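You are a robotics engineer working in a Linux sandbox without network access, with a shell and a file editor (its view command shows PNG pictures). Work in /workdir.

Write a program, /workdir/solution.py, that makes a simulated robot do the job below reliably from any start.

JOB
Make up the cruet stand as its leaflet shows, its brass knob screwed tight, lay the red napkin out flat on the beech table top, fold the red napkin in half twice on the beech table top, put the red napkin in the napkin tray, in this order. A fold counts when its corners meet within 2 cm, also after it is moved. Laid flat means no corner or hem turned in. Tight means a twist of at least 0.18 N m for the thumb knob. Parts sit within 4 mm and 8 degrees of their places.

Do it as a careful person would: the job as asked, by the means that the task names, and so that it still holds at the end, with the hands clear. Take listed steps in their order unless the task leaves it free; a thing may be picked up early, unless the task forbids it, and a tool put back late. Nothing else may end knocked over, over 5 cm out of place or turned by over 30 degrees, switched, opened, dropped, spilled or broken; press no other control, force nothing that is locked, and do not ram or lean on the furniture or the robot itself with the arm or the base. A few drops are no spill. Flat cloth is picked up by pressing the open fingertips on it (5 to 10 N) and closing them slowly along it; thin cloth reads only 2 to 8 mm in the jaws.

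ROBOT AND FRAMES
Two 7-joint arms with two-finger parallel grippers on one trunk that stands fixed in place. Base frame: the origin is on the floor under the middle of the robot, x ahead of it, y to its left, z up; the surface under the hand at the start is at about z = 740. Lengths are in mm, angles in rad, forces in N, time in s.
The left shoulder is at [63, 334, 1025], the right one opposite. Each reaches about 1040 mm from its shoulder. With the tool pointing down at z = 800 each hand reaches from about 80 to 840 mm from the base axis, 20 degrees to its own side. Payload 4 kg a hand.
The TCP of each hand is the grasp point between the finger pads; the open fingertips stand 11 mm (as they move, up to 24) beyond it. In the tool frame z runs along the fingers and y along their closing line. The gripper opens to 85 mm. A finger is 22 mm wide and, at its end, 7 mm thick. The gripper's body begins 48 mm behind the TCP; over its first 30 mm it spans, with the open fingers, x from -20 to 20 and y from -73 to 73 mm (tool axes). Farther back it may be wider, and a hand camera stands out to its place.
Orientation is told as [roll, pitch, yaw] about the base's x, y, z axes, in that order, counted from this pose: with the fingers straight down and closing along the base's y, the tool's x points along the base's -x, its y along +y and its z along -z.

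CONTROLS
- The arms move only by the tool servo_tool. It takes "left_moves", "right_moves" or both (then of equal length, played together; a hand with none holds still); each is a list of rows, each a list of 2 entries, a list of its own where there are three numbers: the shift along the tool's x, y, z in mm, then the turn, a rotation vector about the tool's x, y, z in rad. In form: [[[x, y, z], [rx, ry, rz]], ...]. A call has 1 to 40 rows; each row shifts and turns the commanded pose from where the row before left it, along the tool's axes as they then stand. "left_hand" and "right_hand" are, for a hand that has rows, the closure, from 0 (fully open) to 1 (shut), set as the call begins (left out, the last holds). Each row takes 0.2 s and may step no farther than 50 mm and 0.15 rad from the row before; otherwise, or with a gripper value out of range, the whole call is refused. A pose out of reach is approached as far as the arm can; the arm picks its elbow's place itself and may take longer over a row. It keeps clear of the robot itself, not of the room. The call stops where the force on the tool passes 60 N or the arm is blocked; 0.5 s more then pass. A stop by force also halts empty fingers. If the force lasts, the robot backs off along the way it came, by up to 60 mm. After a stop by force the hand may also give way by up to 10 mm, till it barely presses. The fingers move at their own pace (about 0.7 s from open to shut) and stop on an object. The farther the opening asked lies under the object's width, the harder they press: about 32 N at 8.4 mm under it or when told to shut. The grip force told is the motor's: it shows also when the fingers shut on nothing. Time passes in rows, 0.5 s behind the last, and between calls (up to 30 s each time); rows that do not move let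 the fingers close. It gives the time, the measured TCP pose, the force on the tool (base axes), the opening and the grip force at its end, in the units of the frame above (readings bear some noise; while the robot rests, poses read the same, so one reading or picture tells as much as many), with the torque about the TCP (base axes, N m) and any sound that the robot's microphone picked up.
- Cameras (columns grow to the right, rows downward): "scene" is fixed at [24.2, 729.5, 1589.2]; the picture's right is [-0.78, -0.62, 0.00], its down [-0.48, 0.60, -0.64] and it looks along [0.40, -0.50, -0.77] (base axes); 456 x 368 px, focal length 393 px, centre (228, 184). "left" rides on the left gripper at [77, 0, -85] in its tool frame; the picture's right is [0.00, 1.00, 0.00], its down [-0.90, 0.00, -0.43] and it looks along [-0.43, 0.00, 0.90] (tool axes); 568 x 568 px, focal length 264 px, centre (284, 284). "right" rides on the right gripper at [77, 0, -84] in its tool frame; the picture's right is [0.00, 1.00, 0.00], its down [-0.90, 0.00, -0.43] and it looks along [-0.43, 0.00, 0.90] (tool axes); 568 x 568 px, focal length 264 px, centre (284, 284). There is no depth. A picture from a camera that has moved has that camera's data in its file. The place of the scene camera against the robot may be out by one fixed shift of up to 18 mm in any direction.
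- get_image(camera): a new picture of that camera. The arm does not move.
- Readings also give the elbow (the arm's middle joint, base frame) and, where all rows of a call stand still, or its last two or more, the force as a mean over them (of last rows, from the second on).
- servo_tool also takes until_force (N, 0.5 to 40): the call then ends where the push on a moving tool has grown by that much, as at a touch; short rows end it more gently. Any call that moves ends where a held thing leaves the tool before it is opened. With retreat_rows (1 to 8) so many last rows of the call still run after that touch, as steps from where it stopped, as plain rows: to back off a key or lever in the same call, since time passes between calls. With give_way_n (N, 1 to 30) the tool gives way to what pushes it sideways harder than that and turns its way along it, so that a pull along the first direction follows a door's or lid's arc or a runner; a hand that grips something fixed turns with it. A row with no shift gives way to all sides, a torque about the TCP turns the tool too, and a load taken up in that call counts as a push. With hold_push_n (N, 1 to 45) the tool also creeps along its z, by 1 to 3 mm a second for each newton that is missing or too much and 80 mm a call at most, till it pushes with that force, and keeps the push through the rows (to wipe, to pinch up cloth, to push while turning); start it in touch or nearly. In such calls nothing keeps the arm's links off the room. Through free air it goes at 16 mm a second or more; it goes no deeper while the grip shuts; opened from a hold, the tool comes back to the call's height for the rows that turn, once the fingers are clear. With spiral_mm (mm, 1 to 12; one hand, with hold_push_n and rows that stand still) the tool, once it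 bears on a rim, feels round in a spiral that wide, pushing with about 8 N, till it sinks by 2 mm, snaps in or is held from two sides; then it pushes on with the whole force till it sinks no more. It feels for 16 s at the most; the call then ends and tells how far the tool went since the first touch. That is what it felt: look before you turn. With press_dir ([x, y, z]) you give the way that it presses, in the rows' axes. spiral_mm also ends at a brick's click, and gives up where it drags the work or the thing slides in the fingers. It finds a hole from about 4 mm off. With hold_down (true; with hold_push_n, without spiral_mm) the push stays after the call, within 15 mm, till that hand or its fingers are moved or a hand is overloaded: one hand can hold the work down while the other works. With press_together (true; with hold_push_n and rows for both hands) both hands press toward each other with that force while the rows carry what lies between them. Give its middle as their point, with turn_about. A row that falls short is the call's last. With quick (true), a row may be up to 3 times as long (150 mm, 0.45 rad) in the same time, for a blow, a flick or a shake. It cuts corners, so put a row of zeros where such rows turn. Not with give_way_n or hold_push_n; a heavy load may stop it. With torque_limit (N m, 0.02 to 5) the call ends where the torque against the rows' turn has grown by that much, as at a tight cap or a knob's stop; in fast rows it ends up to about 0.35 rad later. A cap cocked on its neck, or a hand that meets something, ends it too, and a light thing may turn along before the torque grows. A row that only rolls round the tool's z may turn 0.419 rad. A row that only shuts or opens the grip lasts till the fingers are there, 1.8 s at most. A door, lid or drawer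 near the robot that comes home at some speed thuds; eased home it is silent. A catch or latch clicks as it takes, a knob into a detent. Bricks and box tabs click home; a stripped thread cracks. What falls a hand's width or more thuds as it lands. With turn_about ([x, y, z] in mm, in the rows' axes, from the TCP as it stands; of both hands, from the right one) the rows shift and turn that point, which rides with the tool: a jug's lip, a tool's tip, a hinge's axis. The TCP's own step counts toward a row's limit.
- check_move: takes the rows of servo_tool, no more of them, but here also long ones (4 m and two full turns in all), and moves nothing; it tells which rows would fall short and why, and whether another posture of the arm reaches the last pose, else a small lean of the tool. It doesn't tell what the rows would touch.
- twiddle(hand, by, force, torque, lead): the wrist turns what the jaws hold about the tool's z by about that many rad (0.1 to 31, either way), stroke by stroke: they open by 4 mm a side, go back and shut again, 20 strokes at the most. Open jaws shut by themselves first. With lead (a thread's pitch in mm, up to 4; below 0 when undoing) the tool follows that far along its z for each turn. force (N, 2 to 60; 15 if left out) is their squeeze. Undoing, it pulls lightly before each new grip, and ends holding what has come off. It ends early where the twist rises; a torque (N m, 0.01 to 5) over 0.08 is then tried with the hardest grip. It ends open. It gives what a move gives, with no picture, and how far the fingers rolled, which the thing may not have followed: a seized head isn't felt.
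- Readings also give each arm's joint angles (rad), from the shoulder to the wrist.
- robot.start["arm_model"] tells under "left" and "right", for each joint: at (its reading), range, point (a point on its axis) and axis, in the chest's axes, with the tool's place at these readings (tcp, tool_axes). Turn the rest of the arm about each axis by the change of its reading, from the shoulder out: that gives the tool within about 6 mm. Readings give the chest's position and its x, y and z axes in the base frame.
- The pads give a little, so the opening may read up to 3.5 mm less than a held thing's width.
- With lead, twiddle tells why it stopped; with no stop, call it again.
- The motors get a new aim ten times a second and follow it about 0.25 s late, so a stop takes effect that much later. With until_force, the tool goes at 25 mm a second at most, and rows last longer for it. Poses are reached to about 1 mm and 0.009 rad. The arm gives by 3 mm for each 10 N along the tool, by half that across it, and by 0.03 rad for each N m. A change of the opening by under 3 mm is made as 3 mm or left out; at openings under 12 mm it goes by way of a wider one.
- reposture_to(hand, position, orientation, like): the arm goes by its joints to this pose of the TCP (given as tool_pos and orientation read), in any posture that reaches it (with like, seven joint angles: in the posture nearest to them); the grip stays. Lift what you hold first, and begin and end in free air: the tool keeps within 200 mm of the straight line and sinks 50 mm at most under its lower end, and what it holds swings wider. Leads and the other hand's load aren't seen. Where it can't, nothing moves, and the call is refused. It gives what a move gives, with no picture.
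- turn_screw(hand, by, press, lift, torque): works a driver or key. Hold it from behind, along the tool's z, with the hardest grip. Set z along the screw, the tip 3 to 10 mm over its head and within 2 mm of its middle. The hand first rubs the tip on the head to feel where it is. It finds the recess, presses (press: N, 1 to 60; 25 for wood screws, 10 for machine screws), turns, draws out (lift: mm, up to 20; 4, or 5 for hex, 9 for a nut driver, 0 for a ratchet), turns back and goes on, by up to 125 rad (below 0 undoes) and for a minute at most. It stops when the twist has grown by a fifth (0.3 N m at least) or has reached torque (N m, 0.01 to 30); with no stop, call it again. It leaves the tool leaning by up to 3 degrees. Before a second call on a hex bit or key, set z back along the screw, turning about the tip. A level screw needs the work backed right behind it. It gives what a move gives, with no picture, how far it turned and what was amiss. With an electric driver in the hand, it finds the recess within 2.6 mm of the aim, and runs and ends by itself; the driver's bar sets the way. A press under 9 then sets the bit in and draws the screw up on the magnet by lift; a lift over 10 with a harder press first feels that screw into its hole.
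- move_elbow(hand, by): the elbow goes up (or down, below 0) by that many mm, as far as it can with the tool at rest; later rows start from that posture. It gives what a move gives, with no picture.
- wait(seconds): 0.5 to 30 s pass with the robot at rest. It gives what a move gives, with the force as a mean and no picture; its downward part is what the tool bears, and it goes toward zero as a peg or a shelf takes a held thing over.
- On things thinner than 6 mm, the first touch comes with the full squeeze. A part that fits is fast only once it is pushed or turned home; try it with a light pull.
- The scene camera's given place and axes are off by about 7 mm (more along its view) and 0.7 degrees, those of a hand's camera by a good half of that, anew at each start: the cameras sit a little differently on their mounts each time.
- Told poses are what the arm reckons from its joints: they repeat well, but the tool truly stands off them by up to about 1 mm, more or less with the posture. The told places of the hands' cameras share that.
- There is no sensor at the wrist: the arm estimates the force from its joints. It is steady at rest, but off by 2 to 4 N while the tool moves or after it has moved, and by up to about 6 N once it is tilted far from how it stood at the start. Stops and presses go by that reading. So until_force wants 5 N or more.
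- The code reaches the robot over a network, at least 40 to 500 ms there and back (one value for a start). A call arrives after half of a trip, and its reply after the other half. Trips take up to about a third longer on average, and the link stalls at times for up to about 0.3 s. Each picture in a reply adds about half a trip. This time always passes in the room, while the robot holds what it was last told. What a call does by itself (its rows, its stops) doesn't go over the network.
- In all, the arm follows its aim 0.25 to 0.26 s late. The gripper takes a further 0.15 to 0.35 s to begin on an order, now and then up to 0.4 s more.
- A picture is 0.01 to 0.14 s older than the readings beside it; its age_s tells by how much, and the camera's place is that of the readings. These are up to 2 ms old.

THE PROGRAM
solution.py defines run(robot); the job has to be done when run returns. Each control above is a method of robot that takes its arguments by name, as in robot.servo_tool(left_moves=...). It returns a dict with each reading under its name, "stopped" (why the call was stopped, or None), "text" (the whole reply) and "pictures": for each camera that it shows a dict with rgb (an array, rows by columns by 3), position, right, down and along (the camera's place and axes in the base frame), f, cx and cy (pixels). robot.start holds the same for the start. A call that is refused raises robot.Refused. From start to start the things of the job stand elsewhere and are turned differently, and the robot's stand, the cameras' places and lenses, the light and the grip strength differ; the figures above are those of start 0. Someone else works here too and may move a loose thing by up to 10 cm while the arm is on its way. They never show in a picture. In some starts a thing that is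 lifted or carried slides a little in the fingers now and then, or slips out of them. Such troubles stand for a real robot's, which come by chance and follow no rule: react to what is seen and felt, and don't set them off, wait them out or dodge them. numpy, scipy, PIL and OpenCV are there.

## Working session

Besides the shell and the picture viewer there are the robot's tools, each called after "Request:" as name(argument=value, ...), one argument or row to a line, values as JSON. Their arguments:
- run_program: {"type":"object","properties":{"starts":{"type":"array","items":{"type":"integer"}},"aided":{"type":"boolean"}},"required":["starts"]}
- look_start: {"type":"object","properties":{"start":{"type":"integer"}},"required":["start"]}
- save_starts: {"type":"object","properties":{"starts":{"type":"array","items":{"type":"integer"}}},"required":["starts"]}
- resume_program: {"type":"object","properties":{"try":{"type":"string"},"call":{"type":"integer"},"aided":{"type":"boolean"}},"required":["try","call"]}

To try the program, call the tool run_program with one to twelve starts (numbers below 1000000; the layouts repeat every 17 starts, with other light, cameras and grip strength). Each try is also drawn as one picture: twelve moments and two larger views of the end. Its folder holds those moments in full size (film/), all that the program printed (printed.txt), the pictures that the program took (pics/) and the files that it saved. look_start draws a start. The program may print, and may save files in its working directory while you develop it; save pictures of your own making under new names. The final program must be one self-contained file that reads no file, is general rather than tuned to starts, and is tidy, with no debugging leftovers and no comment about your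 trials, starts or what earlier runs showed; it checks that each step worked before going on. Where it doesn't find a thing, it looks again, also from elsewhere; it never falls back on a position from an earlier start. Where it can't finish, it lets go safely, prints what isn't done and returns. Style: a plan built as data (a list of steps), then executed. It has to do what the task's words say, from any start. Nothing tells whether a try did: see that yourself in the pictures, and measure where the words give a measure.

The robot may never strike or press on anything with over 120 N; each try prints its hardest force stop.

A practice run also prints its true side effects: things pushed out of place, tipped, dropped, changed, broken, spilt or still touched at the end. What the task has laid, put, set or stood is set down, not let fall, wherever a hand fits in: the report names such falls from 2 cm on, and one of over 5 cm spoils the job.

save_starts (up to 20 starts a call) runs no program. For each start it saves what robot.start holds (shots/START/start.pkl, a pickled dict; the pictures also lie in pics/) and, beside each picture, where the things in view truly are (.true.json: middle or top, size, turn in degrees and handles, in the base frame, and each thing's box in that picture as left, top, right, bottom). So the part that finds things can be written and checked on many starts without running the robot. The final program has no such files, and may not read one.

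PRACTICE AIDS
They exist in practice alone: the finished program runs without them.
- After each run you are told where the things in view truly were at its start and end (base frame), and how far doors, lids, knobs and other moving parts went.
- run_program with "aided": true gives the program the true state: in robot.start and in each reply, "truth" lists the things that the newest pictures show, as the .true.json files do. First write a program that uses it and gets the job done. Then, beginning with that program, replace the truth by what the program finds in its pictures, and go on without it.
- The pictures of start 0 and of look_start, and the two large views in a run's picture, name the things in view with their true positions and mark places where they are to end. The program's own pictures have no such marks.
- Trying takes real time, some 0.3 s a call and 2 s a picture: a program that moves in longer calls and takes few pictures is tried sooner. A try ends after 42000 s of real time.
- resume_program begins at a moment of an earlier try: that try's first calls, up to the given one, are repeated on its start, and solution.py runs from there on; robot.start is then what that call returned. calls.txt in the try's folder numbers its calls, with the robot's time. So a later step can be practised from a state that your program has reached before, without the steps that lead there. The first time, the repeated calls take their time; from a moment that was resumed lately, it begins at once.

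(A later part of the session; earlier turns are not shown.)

```bash
cd /workdir; cat src/f_cloth.py src/g_napkin.py
```

```text
# ---------------------------------------------------------------- seeing the napkin

SIDE, CELL, LYING = 318.0, 19.7, TABLE + 1


def across(way):
    """The level direction to the left of another."""
    return np.cross(UP, unit(at(way, 0)))


def disc(radius):
    return cv2.getStructuringElement(cv2.MORPH_ELLIPSE, (2 * radius + 1,) * 2)


class Cloth:
    """The napkin as some views show it: mapped from straight above, a millimetre to a cell."""

    def __init__(self, views, middle, half=330, level=LYING):
        self.views, self.level = views, level
        self.origin = at(middle, level) - [half, half, 0]
        self.plane = self.origin + mesh(np.arange(2 * half), np.arange(2 * half), 0)
        red = (mean_tint(views, "red", self.plane) > 0).astype(np.uint8)
        labels, count = ndimage.label(cv2.morphologyEx(red, cv2.MORPH_CLOSE, disc(9)))
        sizes = np.bincount(labels.ravel(), minlength=2)[1:]
        if sizes.max() < 2500:
            raise Failed("the napkin was not found")
        self.mask = ndimage.binary_fill_holes(labels == sizes.argmax() + 1)
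        self.area, self.middle = float(self.mask.sum()), self.plane[self.mask].mean(0)
        border = max(cv2.findContours(self.mask.astype(np.uint8), cv2.RETR_EXTERNAL, cv2.CHAIN_APPROX_NONE)[0], key=len)
        self.outline = self.plane[border[:, 0, 1], border[:, 0, 0]]

    def covers(self, points):
        return pick(self.mask.astype(np.float32), (points - self.origin)[..., 1::-1]) > 0.5

    def paleness(self, points):
        """From 0 on the red ground to 1 on a stripe."""
        seen = sum(view.sees(points) for view in self.views)
        redness = sum(pick(view.colours()[..., 1], view.project(points)) * view.sees(points) for view in self.views)
        return np.clip((0.65 - redness / np.maximum(seen, 1e-3)) / 0.5, 0, 1) * (seen > 0.9) * self.covers(points)

    def on_stripe(self, point, way, reach=24):
        """The nearest point on a stripe that runs about along `way` near a point."""
        offsets = np.arange(-reach, reach + 0.1, 0.5)
        patch = at(point, self.level) + offsets[:, None, None] * across(way) + np.arange(-9, 10)[:, None] * unit(at(way, 0))
        profile = ndimage.gaussian_filter1d(np.median(self.paleness(patch), 1), 5)
        if np.ptp(profile) < 0.2:
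            raise Failed("the napkin's middle stripe cannot be made out")
        return at(point, self.level) + offsets[profile.argmax()] * across(way)

    def edge(self, point, way):
        """Where the cloth ends, going from a point on it along `way`."""
        line = at(point, self.level) + np.outer(np.arange(0, 400, 0.5), unit(at(way, 0)))
        return line[np.argmin(self.covers(line))]

    def tip(self, way):
        """The point of the outline that lies farthest along a direction."""
        return self.outline[np.argmax(self.outline @ way)]

    def corner(self, first, second):
        """Where the two edges meet that face these directions; a curled tip does not count."""
        tip, normals, levels = self.tip(first + second), [], []
        for facing, other in ((first, second), (second, first)):
            lines = tip - np.arange(14, 62, 2)[:, None, None] * other - np.arange(-25, 25, 0.5)[:, None] * facing
            covered = self.covers(lines)
            rim = lines[np.arange(len(lines)), covered.argmax(1)]
            rim = rim[covered.any(1) & ~covered[:, 0] & (sum(view.sees(rim + 4 * facing) for view in self.views) > 0.9)]
            if len(rim) < 10:
                return tip
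            slope, level = np.polyfit(rim @ other, rim @ facing, 1)
            normals.append((facing - slope * other)[:2])
            levels.append(level)
        return at(np.linalg.solve(normals, levels), self.level)


# ---------------------------------------------------------------- handling the napkin

SIDES = {"left": 1, "right": -1}
INSET, BITE, TAB, LIFT, LEAN = 21.0, 44.0, 41.0, 4.0, 0.55


def tips_at(point, axes, opening=0.0):
    """The pose that puts the fingertips at a point."""
    return np.asarray(point, float) - axes[:, 2] * tip_reach(opening), axes


def stance(anchors, outward, axes, inner, outer, height=0.0, tilt=0.0):
    """Poses and opening that put the pads so far outward of {hand: anchor}, the outer finger raised by a tilt."""
    opening, lean = outer - inner, turn(across(outward) * -tilt)
    offset = outward * (inner + opening / 2 * np.cos(tilt)) + UP * (height + (opening / 2 + 7) * abs(np.sin(tilt)))
    return {h: tips_at(point + offset, lean @ axes[h], opening) for h, point in anchors.items()}, opening


def crosswise(points, way):
    """The direction from the right hand's point to the left one's, and the one square to it that is nearest to `way`."""
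    line = unit(at(points["left"] - points["right"], 0))
    return line, across(line) * np.sign(across(line) @ way)


class Napkin:
    """Spreading, folding and stowing the napkin."""

    def __init__(self, place):
        self.place, self.body = place, place.body
        self.spot = None

    def tips(self, hand):
        position, axes = self.body.pose(hand)
        return position + axes[:, 2] * tip_reach(self.body.width(hand))

    def reaching(self, hand, point, axes, opening=0.0):
        """The pose with the fingertips at a point, leaned as far as it takes to reach there."""
        axes = self.body.leaning(hand, tips_at(point, axes, opening)[0], axes, 0.985)
        return tips_at(point, axes, opening)

    def lead(self, points, axes, opening=0.0, step=20.0, **options):
        """Move the fingertips of one hand or both straight to {hand: point}."""
        return self.body.move({h: self.reaching(h, p, axes[h], opening) for h, p in points.items()}, step, **options)

    def hover(self, poses, opening):
        """Bring the hands, from their own sides, to poses just above the cloth."""
        body, middle = self.body, np.mean([p for p, _ in poses.values()], 0)
        for hand, (position, axes) in sorted(poses.items(), reverse=True):
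            self.place.travel(hand, at(position + 50 * unit(position - middle), CLEAR), axes, opening=opening)
        body.move({h: self.reaching(h, at(p, TABLE + 70), r) for h, (p, r) in poses.items()}, opening=dict.fromkeys(poses, opening))
        body.move(poses, step=30)
        for hand, pose in poses.items():
            body.settle(hand, *pose, 1.0)

    def assume(self, poses, opening, step=45.0):
        self.body.move(poses, step, opening=dict.fromkeys(poses, opening))

    def bear(self, stances, force):
        """Press down on the cloth in the first stance, and keep pressing while the fingers go through the others."""
        body = self.body
        for (last, _), (poses, opening) in zip([stances[0], *stances], stances):
            rows = 7 if poses is last else 3
            body.play({h: [(at(p, body.aim[h][0][2] + min(p[2] - last[h][0][2], 0)), r)] * rows for h, (p, r) in poses.items()},
                      dict.fromkeys(poses, opening), hold_push_n=force)
            body.aim.update({hand: body.pose(hand) for hand in poses})
            DEV(self, f"w{opening:.0f}", 2)

    def scoop(self, edges, outward, axes, layers, bite=BITE):
        """Take all layers at {hand: point of an edge}: one finger pins them, the other pushes the edge into a ridge."""
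        body, edges = self.body, {h: at(p, TABLE + 7 + 2 * layers) for h, p in edges.items()}
        stances = [stance(edges, outward, axes, -bite, w - bite, tilt=-0.75 * max(layers, 2) / (w + 7))
                   for w in np.linspace(bite + 5, 22, round((bite - 10) / 8.5))]
        self.hover(*stances[0])
        self.bear(stances, 7)
        poses, opening = stance({h: at(p, self.tips(h)[2] + LIFT) for h, p in edges.items()}, outward, axes, -bite, 22 - bite)
        for _ in range(2):
            body.move({h: (body.aim[h][0] + p - body.pose(h)[0], r) for h, (p, r) in poses.items()})
        DEV(self, "lifted", 2)
        for opening in (13, 0):
            body.move({h: (body.aim[h][0] - 4.5 * outward, None) for h in poses}, 1.5, opening=dict.fromkeys(poses, opening))

    def pinch(self, points, closing, axes):
        """Gather the cloth at {hand: point} between the fingertips."""
        poses, opening = stance({h: at(p, TABLE + 9) for h, p in points.items()}, closing, axes, -24, 24)
        self.hover(poses, opening)
        self.bear([(poses, opening), (poses, 0)], 6.5)

    def release(self, hands, outward, level):
        """Let go of a scooped edge, then pin the cloth with one finger and stroke its ridge flat with the other."""
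        held, axes = {h: at(self.tips(h), level) for h in hands}, {h: self.body.aim[h][1] for h in hands}
        for *shape, step in ((-15, 15, 9, 0, 4), (-15, 15, 26, 0, 20), (-38, 12, 26, 0, 8), (-38, 12, 4, 0.36, 20)):
            self.assume(*stance(held, outward, axes, *shape), step)
        strokes = ((12, 0.36), (12, 0.25), (7, 0.125), (2, 0), (12, 0), (22, 0), (32, 0))
        self.bear([stance(held, outward, axes, -38, outer, tilt=tilt) for outer, tilt in strokes], 6)
        self.assume(*stance(held, outward, axes, -38, 32, 70))

    def facing(self, line):
        """Tool axes for two hands side by side along a line from the right one to the left, cameras outward."""
        return {h: down(bearing(-s * line)) for h, s in SIDES.items()}

    def spread(self, points, line, step=25.0, lean=0.0):
        """Bring the fingertips to {hand: point} on a line; hands one behind the other lean to their own sides."""
        splay = 0.13 * abs(line[0]) * (apart(*points.values()) < 200)
        axes = {h: turn(lean * line - [SIDES[h] * splay, 0, 0]) @ r for h, r in self.facing(line).items()}
        self.lead(points, axes, step=step)

    def carry(self, middle, line, span, height, step=25.0, lean=0.0):
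        self.spread({h: at(middle + s * span / 2 * line, height) for h, s in SIDES.items()}, line, step, lean)

    def take_end(self, cloth, outward, layers, insets):
        """Scoop up the end that faces `outward` by its corners."""
        side = across(outward) * np.sign(across(outward).sum())
        corners = {h: cloth.corner(outward, s * side) for h, s in SIDES.items()}
        line, outward = crosswise(corners, outward)
        grips = {h: cloth.edge(corners[h] - s * insets[h] * line - 25 * outward, outward) for h, s in SIDES.items()}
        self.scoop(grips, outward, self.facing(line), layers)
        return line

    def halve(self, cloth, goal, way):
        """Lift the napkin by its middle stripe and draw it down along `way`, so that its hems end at `goal`."""
        side = across(way)
        middles = {h: (cloth.corner(way, s * side) + cloth.corner(-way, s * side)) / 2 for h, s in SIDES.items()}
        line = unit(middles["left"] - middles["right"])
        points = {h: cloth.on_stripe(middles[h] - s * 28 * line, line) for h, s in SIDES.items()}
        print("middles", middles, points)
        self.pinch(points, across(line), self.facing(line))
        DEV(self, "scooped")
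        middle, span, hang = np.mean(list(points.values()), 0), apart(*points.values()), SIDE / 2 - 20
        self.carry(middle, line, span, TABLE + hang + 20)
        DEV(self, "up")
        for along, height in ((-50, hang + 20), (40, hang - 14), (hang - 22, 26), (hang - 10, 16)):
            self.carry(goal + along * way, side, span, TABLE + height, 20)
            DEV(self, f"a{along}")
        self.carry(goal + hang * way, side, span, TABLE + 14, lean=LEAN)
        DEV(self, "down")
        self.assume(self.body.aim, 24)
        DEV(self, "opened")
        self.carry(goal + (hang + 30) * way, side, span, TABLE + 50, 12, LEAN)
        self.carry(goal + (hang + 20) * way, side, span, TABLE + 110)

    def fold(self, cloth, way, layers, insets, shift):
        """Take the napkin by one end and carry that along `way` onto the other end."""
        side, top = across(way) * np.sign(across(way).sum()), TABLE + 2 * layers
        goals = {h: cloth.corner(way, s * side) for h, s in SIDES.items()}
        first_line = self.take_end(cloth, -way, layers, insets)
        DEV(self, "scooped")
        held = [self.tips(hand) for hand in HANDS]
        start, span = np.mean(held, 0), apart(*held)
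        line, ahead = crosswise(goals, way)
        end = (goals["left"] + goals["right"] + (insets["right"] - insets["left"]) * line) / 2 - TAB * ahead + shift
        for share, height in ((0.08, 28), (0.5, 0.43 * apart(start, end)), (0.8, 66)):
            self.carry(start + share * (end - start), unit(first_line + share * (line - first_line)), span, top + height)
        for hand, sign in SIDES.items():
            corner = Cloth([self.place.look(hand)], goals[hand], 130, top).corner(ahead, sign * line)
            print("again", hand, corner.round(1), (corner - goals[hand]).round(1))
            if apart(corner, goals[hand]) < 25:
                goals[hand] = corner
        DEV(self, "above")
        line, ahead = crosswise(goals, way)
        end = (goals["left"] + goals["right"] + (insets["right"] - insets["left"]) * line) / 2 - TAB * ahead + shift
        self.carry(end - 14 * ahead, line, span, top + 36)
        self.carry(end, line, span, top + 2 * layers + 8, 10)
        DEV(self, "down")
        print("down at call", _n[0])
        self.unhand(ahead, top + 2 * layers, TAB)

    def unhand(self, outward, level, tab):
        """Let go of an upturned edge and brush it down."""
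        held, axes = {h: at(self.tips(h), level) for h in HANDS}, {h: self.body.aim[h][1] for h in HANDS}
        for inner, height, step in ((-6, 4, 4), (4, 4, 4), (14, 11, 4), (tab - 14, 12, 5), (tab - 4, 3, 4)):
            self.assume(*stance(held, outward, axes, inner, inner + 36, height), step)
            DEV(self, f"u{inner:.0f}_{height}", 1 if height == 3 else 2)
        self.bear([stance(held, outward, axes, inner, inner + 36)], 8)
        DEV(self, "pressed")
        self.assume(*stance(held, outward, axes, inner, inner + 36, 60))

    def part(self):
        """Raise both hands off the cloth and draw each to its own side."""
        body = self.body
        here = {hand: body.aim[hand][0] for hand in HANDS}
        if apart(*here.values()) < 330:
            away = unit(at(here["left"] - here["right"], 0))
            for rise, spread in ((CLEAR + 20, 20 * away), (CLEAR + 60, 40 * away + [0, 110, 0])):
                goals = {h: at(here[h] + s * spread, max(here[h][2], rise)) for h, s in SIDES.items()}
                body.move({h: (p, body.leaning(h, p, body.aim[h][1], 0.985)) for h, p in goals.items()})

    def survey(self):
        """Look down on the work spot with the right hand, the left one out of the way."""
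        self.part()
        self.place.park("left")
        return Cloth([self.place.view_from("right", at(self.spot, 1040), TOOL_DOWN)], self.spot)

    def stow(self, cloth, tray):
        """Draw the folded napkin by its spine over the tray's rim, low, so that its layers stay together."""
        outward, axes = np.array([0.0, -1.0, 0.0]), {"right": TOOL_DOWN}
        self.scoop({"right": cloth.edge(cloth.middle, outward)}, outward, axes, 4, 66)
        DEV(self, "scooped")
        start = self.tips("right")
        for point in (start + [0, -25, 30], at(tray + [0, 160, 0], 800), at(tray + [0, 50, 0], 805),
                      at(tray + [0, -25, 0], 790), at(tray + [0, -35, 0], 757)):
            self.lead({"right": point}, axes)
            DEV(self, "drag")
        self.body.jaws("right", 40)
        self.body.shift("right", 100 * UP)
```

```bash
cd /workdir; cat exp/cl.py exp/h4.py src/z_dev.py
```

```text
# dev cloth helpers
KN={}
def nap(b):
    t=thing(b,'red napkin')
    if t: KN['red napkin']=t
    return KN.get('red napkin')
def corners(b): return np.array(nap(b)['own_corners'])
def ortho(p,c,half=260,mm=1.0,z=741):
    n=int(2*half/mm); g=(np.arange(n)-n/2+.5)*mm
    P=np.stack([c[0]-g[:,None]+0*g[None],c[1]-g[None]+0*g[:,None],np.full((n,n),z)],-1)-np.array(p['position'])
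    d=P@np.array(p['along']); u=p['cx']-.5+p['f']*(P@np.array(p['right']))/d; v=p['cy']-.5+p['f']*(P@np.array(p['down']))/d
    return cv2.remap(np.ascontiguousarray(p['rgb']),u.astype(np.float32),v.astype(np.float32),cv2.INTER_CUBIC)
_s=[0]
def save(im,name):
    _s[0]+=1; cv2.imwrite(f's{_s[0]:02d}_{name}.png',im[:,:,::-1])
def snap(b,name,cam='scene',c=(520,60)):
    p=pic(b,cam); im=p['rgb']
    if cam=='scene':
        v=at(c,830)-p['position']; u=int(p['cx']+p['f']*(v@p['right'])/(v@p['along'])); w=int(p['cy']+p['f']*(v@p['down'])/(v@p['along']))
        im=cv2.resize(cv2.copyMakeBorder(im,130,130,130,130,0)[w:w+260,u:u+260],(520,520),interpolation=cv2.INTER_CUBIC)
    save(im,name)
def park(b,h):
    s=1 if h=='left' else -1
    return at([400,s*400],1080),down(0)
def top(b,name,c,h='right'):
    o='left' if h=='right' else 'right'
    p=np.array([min(c[0]-10,600),c[1],1075.0])
    b.move({x:(at(b.aim[x][0],max(b.aim[x][0][2],930)),b.leaning(x,at(b.aim[x][0],max(b.aim[x][0][2],930)),b.aim[x][1])) for x in HANDS})
    if b.aim[o][0][2]<1000: b.go(o,at([min(b.aim[o][0][0],520),b.aim[o][0][1]+(150 if o=='left' else -150)],1000))
    b.move({o:(park(b,o)[0],b.aim[o][1])}); b.go(h,p,b.leaning(h,p,down(0)),opening=85,unwind=True)
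    q=pic(b,h); im=ortho(q,c); C=corners(b)
    for i,k in enumerate(C):
        u=(int(260+c[1]-k[1]),int(260+c[0]-k[0])); cv2.circle(im,u,3,(0,255,255),-1); cv2.putText(im,str(i),(u[0]+4,u[1]-4),0,.5,(0,255,255),1)
    cv2.putText(im,f"{name} {nap(b)['lies_open']}",(4,510),0,.5,(0,255,0),1)
    save(im,name); print(name,'call',_n[0],'open',nap(b)['lies_open'],C.astype(int).tolist(),'sides',[int(np.linalg.norm(C[i]-C[i-1])) for i in range(4)],'diag',[int(np.linalg.norm(C[i]-C[i+2])) for i in (0,1)])
    return C
def tips(p,R,op=0):
    return np.array(p,float)-R[:,2]*tip_reach(op)+UP*11*abs(R[2,0])
def paxes(b,h,p,closing,prefer=None):
    best=None
    for yaw in (closing+np.pi/2,closing-np.pi/2):
        for lean in sorted(np.arange(-0.7,0.71,0.05),key=abs):
            R=down(yaw,lean)
            if b.arms[h].stretch(tips(at(p,800),R),R)<0.97: break
        q=b.foresee(h,[(tips(at(p,760),R),R)])[0]
        cost=max(abs(wrap(q[6]))-2.2,0)*3+(0 if prefer is None else -np.cos(yaw-prefer))+(lean<-0.5)*3
        if best is None or cost<best[0]: best=(cost,R)
    return best[1]
def pinch(b,pts,R,op=48,F=6,z=741):
    b.move({h:(tips(at(p,860),R[h],op),b.leaning(h,tips(at(p,860),R[h],op),R[h],0.985)) for h,p in pts.items()},opening={h:op for h in pts},unwind=True)
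    b.move({h:(tips(at(p,z+8),R[h],op),R[h]) for h,p in pts.items()},step=30)
    for h,p in pts.items(): b.settle(h,tips(at(p,z+8),R[h],op),R[h],1.0)
    b.play({h:[b.aim[h]]*6 for h in pts},hold_push_n=F)
    b.play({h:[b.aim[h]]*3 for h in pts},{h:0 for h in pts},hold_push_n=F)
    for h in pts: b.aim[h]=b.pose(h)
    b.play({h:[b.aim[h]] for h in pts},{h:0 for h in pts})
    print('pinched',[(h,b.width(h)) for h in pts])
def unpinch(b,hs,op=48,F=5):
    b.play({h:[b.aim[h]]*5 for h in hs},hold_push_n=F)
    b.play({h:[b.aim[h]]*3 for h in hs},{h:op for h in hs},hold_push_n=F)
    for h in hs: b.aim[h]=b.pose(h)
def rise(b,hs,by,step=20): b.move({h:(b.aim[h][0]+UP*by,None) for h in hs},step=step)
def both(b,x,yc,z,sep,Y,lean=0,**k):
    G={}
    for h,s in zip(HANDS,(1,-1)):
        R=down(Y[h],lean,0); p=np.array([x,yc+s*sep/2,z]); R=b.leaning(h,p-24*R[:,2],R,0.98); G[h]=(p-24*R[:,2],R)
    return b.move(G,**k)
def tipsep(b): return float(np.linalg.norm((b.pose('left')[0]+24*b.pose('left')[1][:,2])-(b.pose('right')[0]+24*b.pose('right')[1][:,2])))
def yaw_of(R): return bearing(R[:,1])-np.pi/2
def stroke(b,pts,ways,R,F=5,op=0,rows=8):
    b.move({h:(tips(at(p,860),R[h],op),b.leaning(h,tips(at(p,860),R[h],op),R[h],0.985)) for h,p in pts.items()},opening={h:op for h in pts},unwind=True)
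    b.move({h:(tips(at(p,749),R[h],op),R[h]) for h,p in pts.items()},step=30)
    b.play({h:[b.aim[h]]*6 for h in pts},hold_push_n=F)
    for h in pts: b.aim[h]=b.pose(h)
    b.play({h:glide(b.aim[h],(b.aim[h][0]+ways[h],b.aim[h][1]),rows) for h in pts},hold_push_n=F)
    for h in pts: b.aim[h]=b.pose(h)
def show(b,n): pic(b,'scene'); C=corners(b); print(n,C.astype(int).tolist(),'gaps',[int(np.linalg.norm(C[i]-C[j])) for i,j in ((0,1),(2,3),(0,3),(1,2),(0,2),(1,3))]); return C
def one(b,h,p,R,**k): return b.go(h,np.array(p,float)-24*R[:,2],R,**k)
def duo(b,mid,ang,sep,R0,ang0,**k):
    """tips on a line through mid at heading ang (right -> left)"""
    G={}
    for h,s in zip(HANDS,(1,-1)):
        R=turn(UP*(ang-ang0))@R0[h]; G[h]=(tips(np.array(mid,float)+s*sep/2*heading(ang),R),R)
    return b.move(G,**k)
def tipxy(b,h): return b.pose(h)[0]+24*b.pose(h)[1][:,2]
def lay_line(b,mid,n,ang,sep,R,path,step=18):
    for s,z in path: duo(b,at(mid+n*s,z),ang,sep,R,ang,step=step)
_play=Body.play
def _play2(self,*a,**k):
    try: return _play(self,*a,**k)
    except Failed as e:
        if 'left the tool' not in str(e): raise
        print('(left the tool)'); return False
Body.play=_play2
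def close_look(b,h,name,p,yaw=None,z=860,half=90):
    R=down(yaw if yaw is not None else 0.0); b.go(h,at(p,z),R,opening=85,unwind=True); q=pic(b,h)
    save(ortho(q,p,half,half/260),name); return q
def workplace(robot,s=0):
    w=Workplace(robot)
    for h in HANDS:
        st=_pickle.load(open(f'/workdir/shots/{s}/start.pkl','rb')); ax=Rotation.from_euler('xyz',st[h+'_orientation']).as_matrix()@TOOL_DOWN
        calibrate(w.eyes[h],[View(st['pictures'][h],w.eyes[h],(np.array(st[h+'_tool_pos']),ax),85)])
    return w,w.body
def hover(b,pts,R,op,z=749):
    b.move({h:(tips(at(p,860),R[h],op),b.leaning(h,tips(at(p,860),R[h],op),R[h],0.985)) for h,p in pts.items()},opening={h:op for h in pts},unwind=True)
    b.move({h:(tips(at(p,z),R[h],op),R[h]) for h,p in pts.items()},step=30)
    for h,p in pts.items(): b.settle(h,tips(at(p,z),R[h],op),R[h],1.0)
def nip(b,hs,F=8):
    b.play({h:[b.aim[h]]*6 for h in hs},hold_push_n=F)
    b.play({h:[b.aim[h]]*3 for h in hs},{h:0 for h in hs},hold_push_n=F)
    for h in hs: b.aim[h]=b.pose(h)
    b.play({h:[b.aim[h]] for h in hs},{h:0 for h in hs})
    print('pinched',[(h,b.width(h)) for h in hs])
def scoop(b,edges,inward,R0,op=50,steps=(42,34,26,18),F=6,dh=1.5,out=4,tag=None,z0=860):
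    """outer pad starts `out` outside the edge; inner finger stays put"""
    def pose(h,w,z):
        R=turn(np.cross(inward,UP)*dh/(max(w,14)+7))@R0[h]
        return tips(at(edges[h]+inward*(op-out-w/2),z),R,w),R
    hs=list(edges)
    b.move({h:pose(h,op,z0) for h in hs},opening={h:op for h in hs},unwind=True)
    b.move({h:pose(h,op,749) for h in hs},step=30)
    for h in hs: b.settle(h,*pose(h,op,749),1.0)
    b.play({h:[b.aim[h]]*6 for h in hs},hold_push_n=F)
    if tag: snap(b,'on',tag)
    for w in steps:
        P={}
        for h in hs:
            b.aim[h]=b.pose(h); p,R=pose(h,w,741); P[h]=[(at(p,b.aim[h][0][2]),R)]*3
        b.play(P,{h:w for h in hs},hold_push_n=F)
    for h in hs: b.aim[h]=b.pose(h)
    b.play({h:[b.aim[h]]*3 for h in hs},{h:0 for h in hs},hold_push_n=F)
    for h in hs: b.aim[h]=b.pose(h)
    b.play({h:[b.aim[h]] for h in hs},{h:0 for h in hs}); print('scooped',[(h,b.width(h)) for h in hs])
    if tag: snap(b,'shut',tag)
def carry(b,T,R0,n,way,step=18):
    """way: (s along n, z, lean of the tips toward n)"""
    for s,z,lean in way:
        G={}
        for h in T:
            R=turn(np.cross(n,UP)*lean)@R0[h]; G[h]=(at(T[h]+n*s,z)-24*R[:,2],R)
        b.move(G,step=step)
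def gaps(b,n):
    C=corners(b); print(f'{n:8s}',C.astype(int).tolist(),'gaps',[int(np.linalg.norm(C[i]-C[j])) for i,j in ((0,1),(2,3),(0,3),(1,2),(0,2),(1,3))])
def DEV(nk,tag):
    b=nk.body
    for h in DEVCAMS.get(tag,''): snap(b,tag+h,{'l':'left','r':'right','s':'scene'}[h])
    if not DEVCAMS.get(tag): pic(b,'scene')
    gaps(b,tag); print('   tips',[(nk.tips(h).round().astype(int).tolist(),b.width(h)) for h in HANDS])
DEVCAMS={}
def look(nk,name):
    cl=nk.survey(); b=nk.body; p=b.now['pictures']['right']; C=corners(b); c=cl.middle; half=max(110,np.abs(cl.outline-c).max()+25)
    im=ortho(p,c,half,half/260)
    for i,k in enumerate(C):
        u=(int(260+(c[1]-k[1])*260/half),int(260+(c[0]-k[0])*260/half)); cv2.circle(im,u,3,(0,255,255),-1); cv2.putText(im,str(i),(u[0]+4,u[1]-4),0,.5,(0,255,255),1)
    save(im,name); gaps(b,name); print('   call',_n[0],'t',b.now['time_s'],'open',nap(b)['lies_open'],'area',round(cl.area/SIDE**2,3)); return cl
def shove(b,frm,to,z=790):
    R=down(0); b.go('left',at(b.aim['left'][0],max(b.aim['left'][0][2],920))); b.go('left',at(frm,920),R,opening=60,unwind=True); b.go('left',at(frm,z)); b.jaws('left',0); b.go('left',at(frm,910)); b.go('left',at(to,910)); b.go('left',at(to,z+1),step=30); b.jaws('left',60); b.go('left',at(to,920))
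def rel(b,n,shot=True):
    if shot: pic(b,'scene')
    C=corners(b); o=np.argsort(C[:,2]) if not hasattr(rel,'o') else rel.o; rel.o=o
    print(f'{n:8s}',C[0].astype(int).tolist(),(C[1:]-C[0]).astype(int).tolist(),'spread',int(max(np.linalg.norm(p-q) for p in C for q in C)))
def DEV(nk,tag):
    b=nk.body
    for h in DEVCAMS.get(tag,''): snap(b,tag+h,{'l':'left','r':'right','s':'scene'}[h],*([(458,-200)] if h=='s' else []))
    rel(b,tag,not DEVCAMS.get(tag))
def scoop2(nk,edges,inward,axes,ops,F=6,dh=1.5,out=4,rise=0,each=None):
    b=nk.body
    def poses(w):
        k=(ops[0]-w)/(ops[0]-ops[-1]); d=dh-rise*min(1,k*2.5)
        lean=turn(across(inward)*-d/(w+7))
        return {h:tips_at(at(p+inward*(ops[0]-out-w/2),TABLE+9+8),lean@axes[h],w) for h,p in edges.items()}
    def press(P,rows,w=None):
        b.play({h:[(at(p,b.aim[h][0][2]),r)]*rows for h,(p,r) in P.items()},None if w is None else dict.fromkeys(P,w),hold_push_n=F)
        b.aim.update({h:b.pose(h) for h in P})
    nk.hover(poses(ops[0]),ops[0]); press(poses(ops[0]),9)
    if each: DEV(nk,f'w{ops[0]}')
    for w in ops[1:]:
        press(poses(w),2,w)
        if each: DEV(nk,f'w{w}')
    press(poses(ops[-1]),3,0)
def DEV(nk,tag):
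    b=nk.body
    for h in DEVCAMS.get(tag,''): snap(b,tag+h,{'l':'left','r':'right','s':'scene'}[h],*([(458,-200)] if h=='s' else []))
    if not DEVCAMS.get(tag): pic(b,'scene')
    C=corners(b)
    if max(np.linalg.norm(p-q) for p in C for q in C)<70: rel(b,tag,False)
    else: print(f'{tag:8s}',C.astype(int).tolist())
    if tag in ('scooped','down'): print('   tips',[(nk.tips(h).round().astype(int).tolist(),b.width(h)) for h in HANDS])
def pat(nk,h,p,F=10,op=0):
    b=nk.body; R=down(0); nk.hover({h:tips_at(at(p,765),R,op)},op); nk.press({h:b.aim[h]},10,force=F); DEV(nk,'pressed'); rise(b,[h],60); DEV(nk,'patted')
VERB=[1]
def DEV(nk,tag,level=1):
    b=nk.body
    if level>VERB[0] and tag not in DEVCAMS: return
    for h in DEVCAMS.get(tag,''): snap(b,tag+h,{'l':'left','r':'right','s':'scene'}[h],*([(458,-200)] if h=='s' else []))
    if not DEVCAMS.get(tag): pic(b,'scene')
    C=corners(b)
    if max(np.linalg.norm(p-q) for p in C for q in C)<70: rel(b,tag,False)
    else: print(f'{tag:8s}',C.astype(int).tolist())
    if tag in ('scooped','down'): print('   tips',[(nk.tips(h).round().astype(int).tolist(),b.width(h)) for h in HANDS])
DEVCAMS.update({'scooped':'lr','down':'lr'})
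def run(robot):
    w,b=workplace(robot); nk=Napkin(w); X,Y=np.eye(3)[:2]
    nk.spot=np.array([480.,110,741]); cl=nk.survey(); print(corners(b).astype(int).tolist())
    nk.fold(cl,-X,1,dict(left=21,right=21),10*Y)
    nk.spot=np.array([420.,110,741]); cl=look(nk,'fold1')
    nk.fold(cl,Y,2,dict(left=21,right=22),-6*Y)
    nk.spot=np.array([420.,150,741]); cl=look(nk,'fold2'); rel(b,'end',False)

# ---- development aids
import time as _time, json as _json, pickle as _pickle, os as _os
_call=Body.call
_n=[0]
def log(*a):
    with open('log.txt','a') as f: _print(*a,file=f)
import builtins as _b
_print=_b.print
def _logged(self,control,**a):
    t=_time.time(); r=_call(self,control,**a); _n[0]+=1
    hs=[h for h in HANDS if h+'_moves' in a or a.get('hand')==h]
    if control=='get_image':
        if SAVE_PICS:
            c=dict(r['pictures'][a['camera']]); c['png']=cv2.imencode('.png',c.pop('rgb'))[1]
            with open('data.pkl','ab') as f: _pickle.dump(dict(n=_n[0],cam=a['camera'],pic=c,truth=r.get('truth'),tag=TAG[0],now={k:v for k,v in self.now.items() if k.startswith(('left_','right_'))}),f)
        n=[t for t in (r.get('truth') or []) if t['name']=='red napkin']
        if DEV_LOG: log(f'#{_n[0]}   pic',a['camera'],*([n[0].get('own_corners'),n[0].get('lies_open')] if n else []))
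        return r
    extra={k:str(v)[:150] for k,v in r.items() if not k.startswith(('left_','right_','chest','left joints','right joints','stopped')) and k not in('text','truth','pictures','time_s')}
    if DEV_LOG and 'time_s' in r: log(f"#{_n[0]} {r['time_s']} {control[:5]}",*[f"{h[0].upper()}{len(a.get(h+'_moves',[]))} {np.round(r[h+'_tool_pos'],1).tolist()} {np.round(r[h+'_orientation'],2).tolist()} q{np.round(r[h+'_joint angles'][3:],1).tolist()} F{np.round(r[h+'_wrist_force']).astype(int).tolist()} w{r[h+'_grip_width']} g{r[h+'_grip_force']}" for h in hs],(r['stopped'] or '')[:75],f'[{_time.time()-t:.0f}s]',extra or '')
    return r
DEV_LOG=True
SAVE_PICS=True
TAG=['']
Body.call=_logged
_init=Body.__init__
def _init2(self,robot):
    if 'arm_model' not in robot.start:
        robot.start['arm_model']=_pickle.load(open('/workdir/shots/0/start.pkl','rb'))['arm_model']
    if 'left_tool_pos' not in robot.start: robot.start.update(robot.wait(seconds=0.5))
    _init(self,robot)
Body.__init__=_init2
def thing(b,name):
    for t in b.now.get('truth') or []:
        if t['name']==name and 'centre' in t: return t
def pic(b,c): return b.call('get_image',camera=c)['pictures'][c]
def DEV(*a): pass
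```

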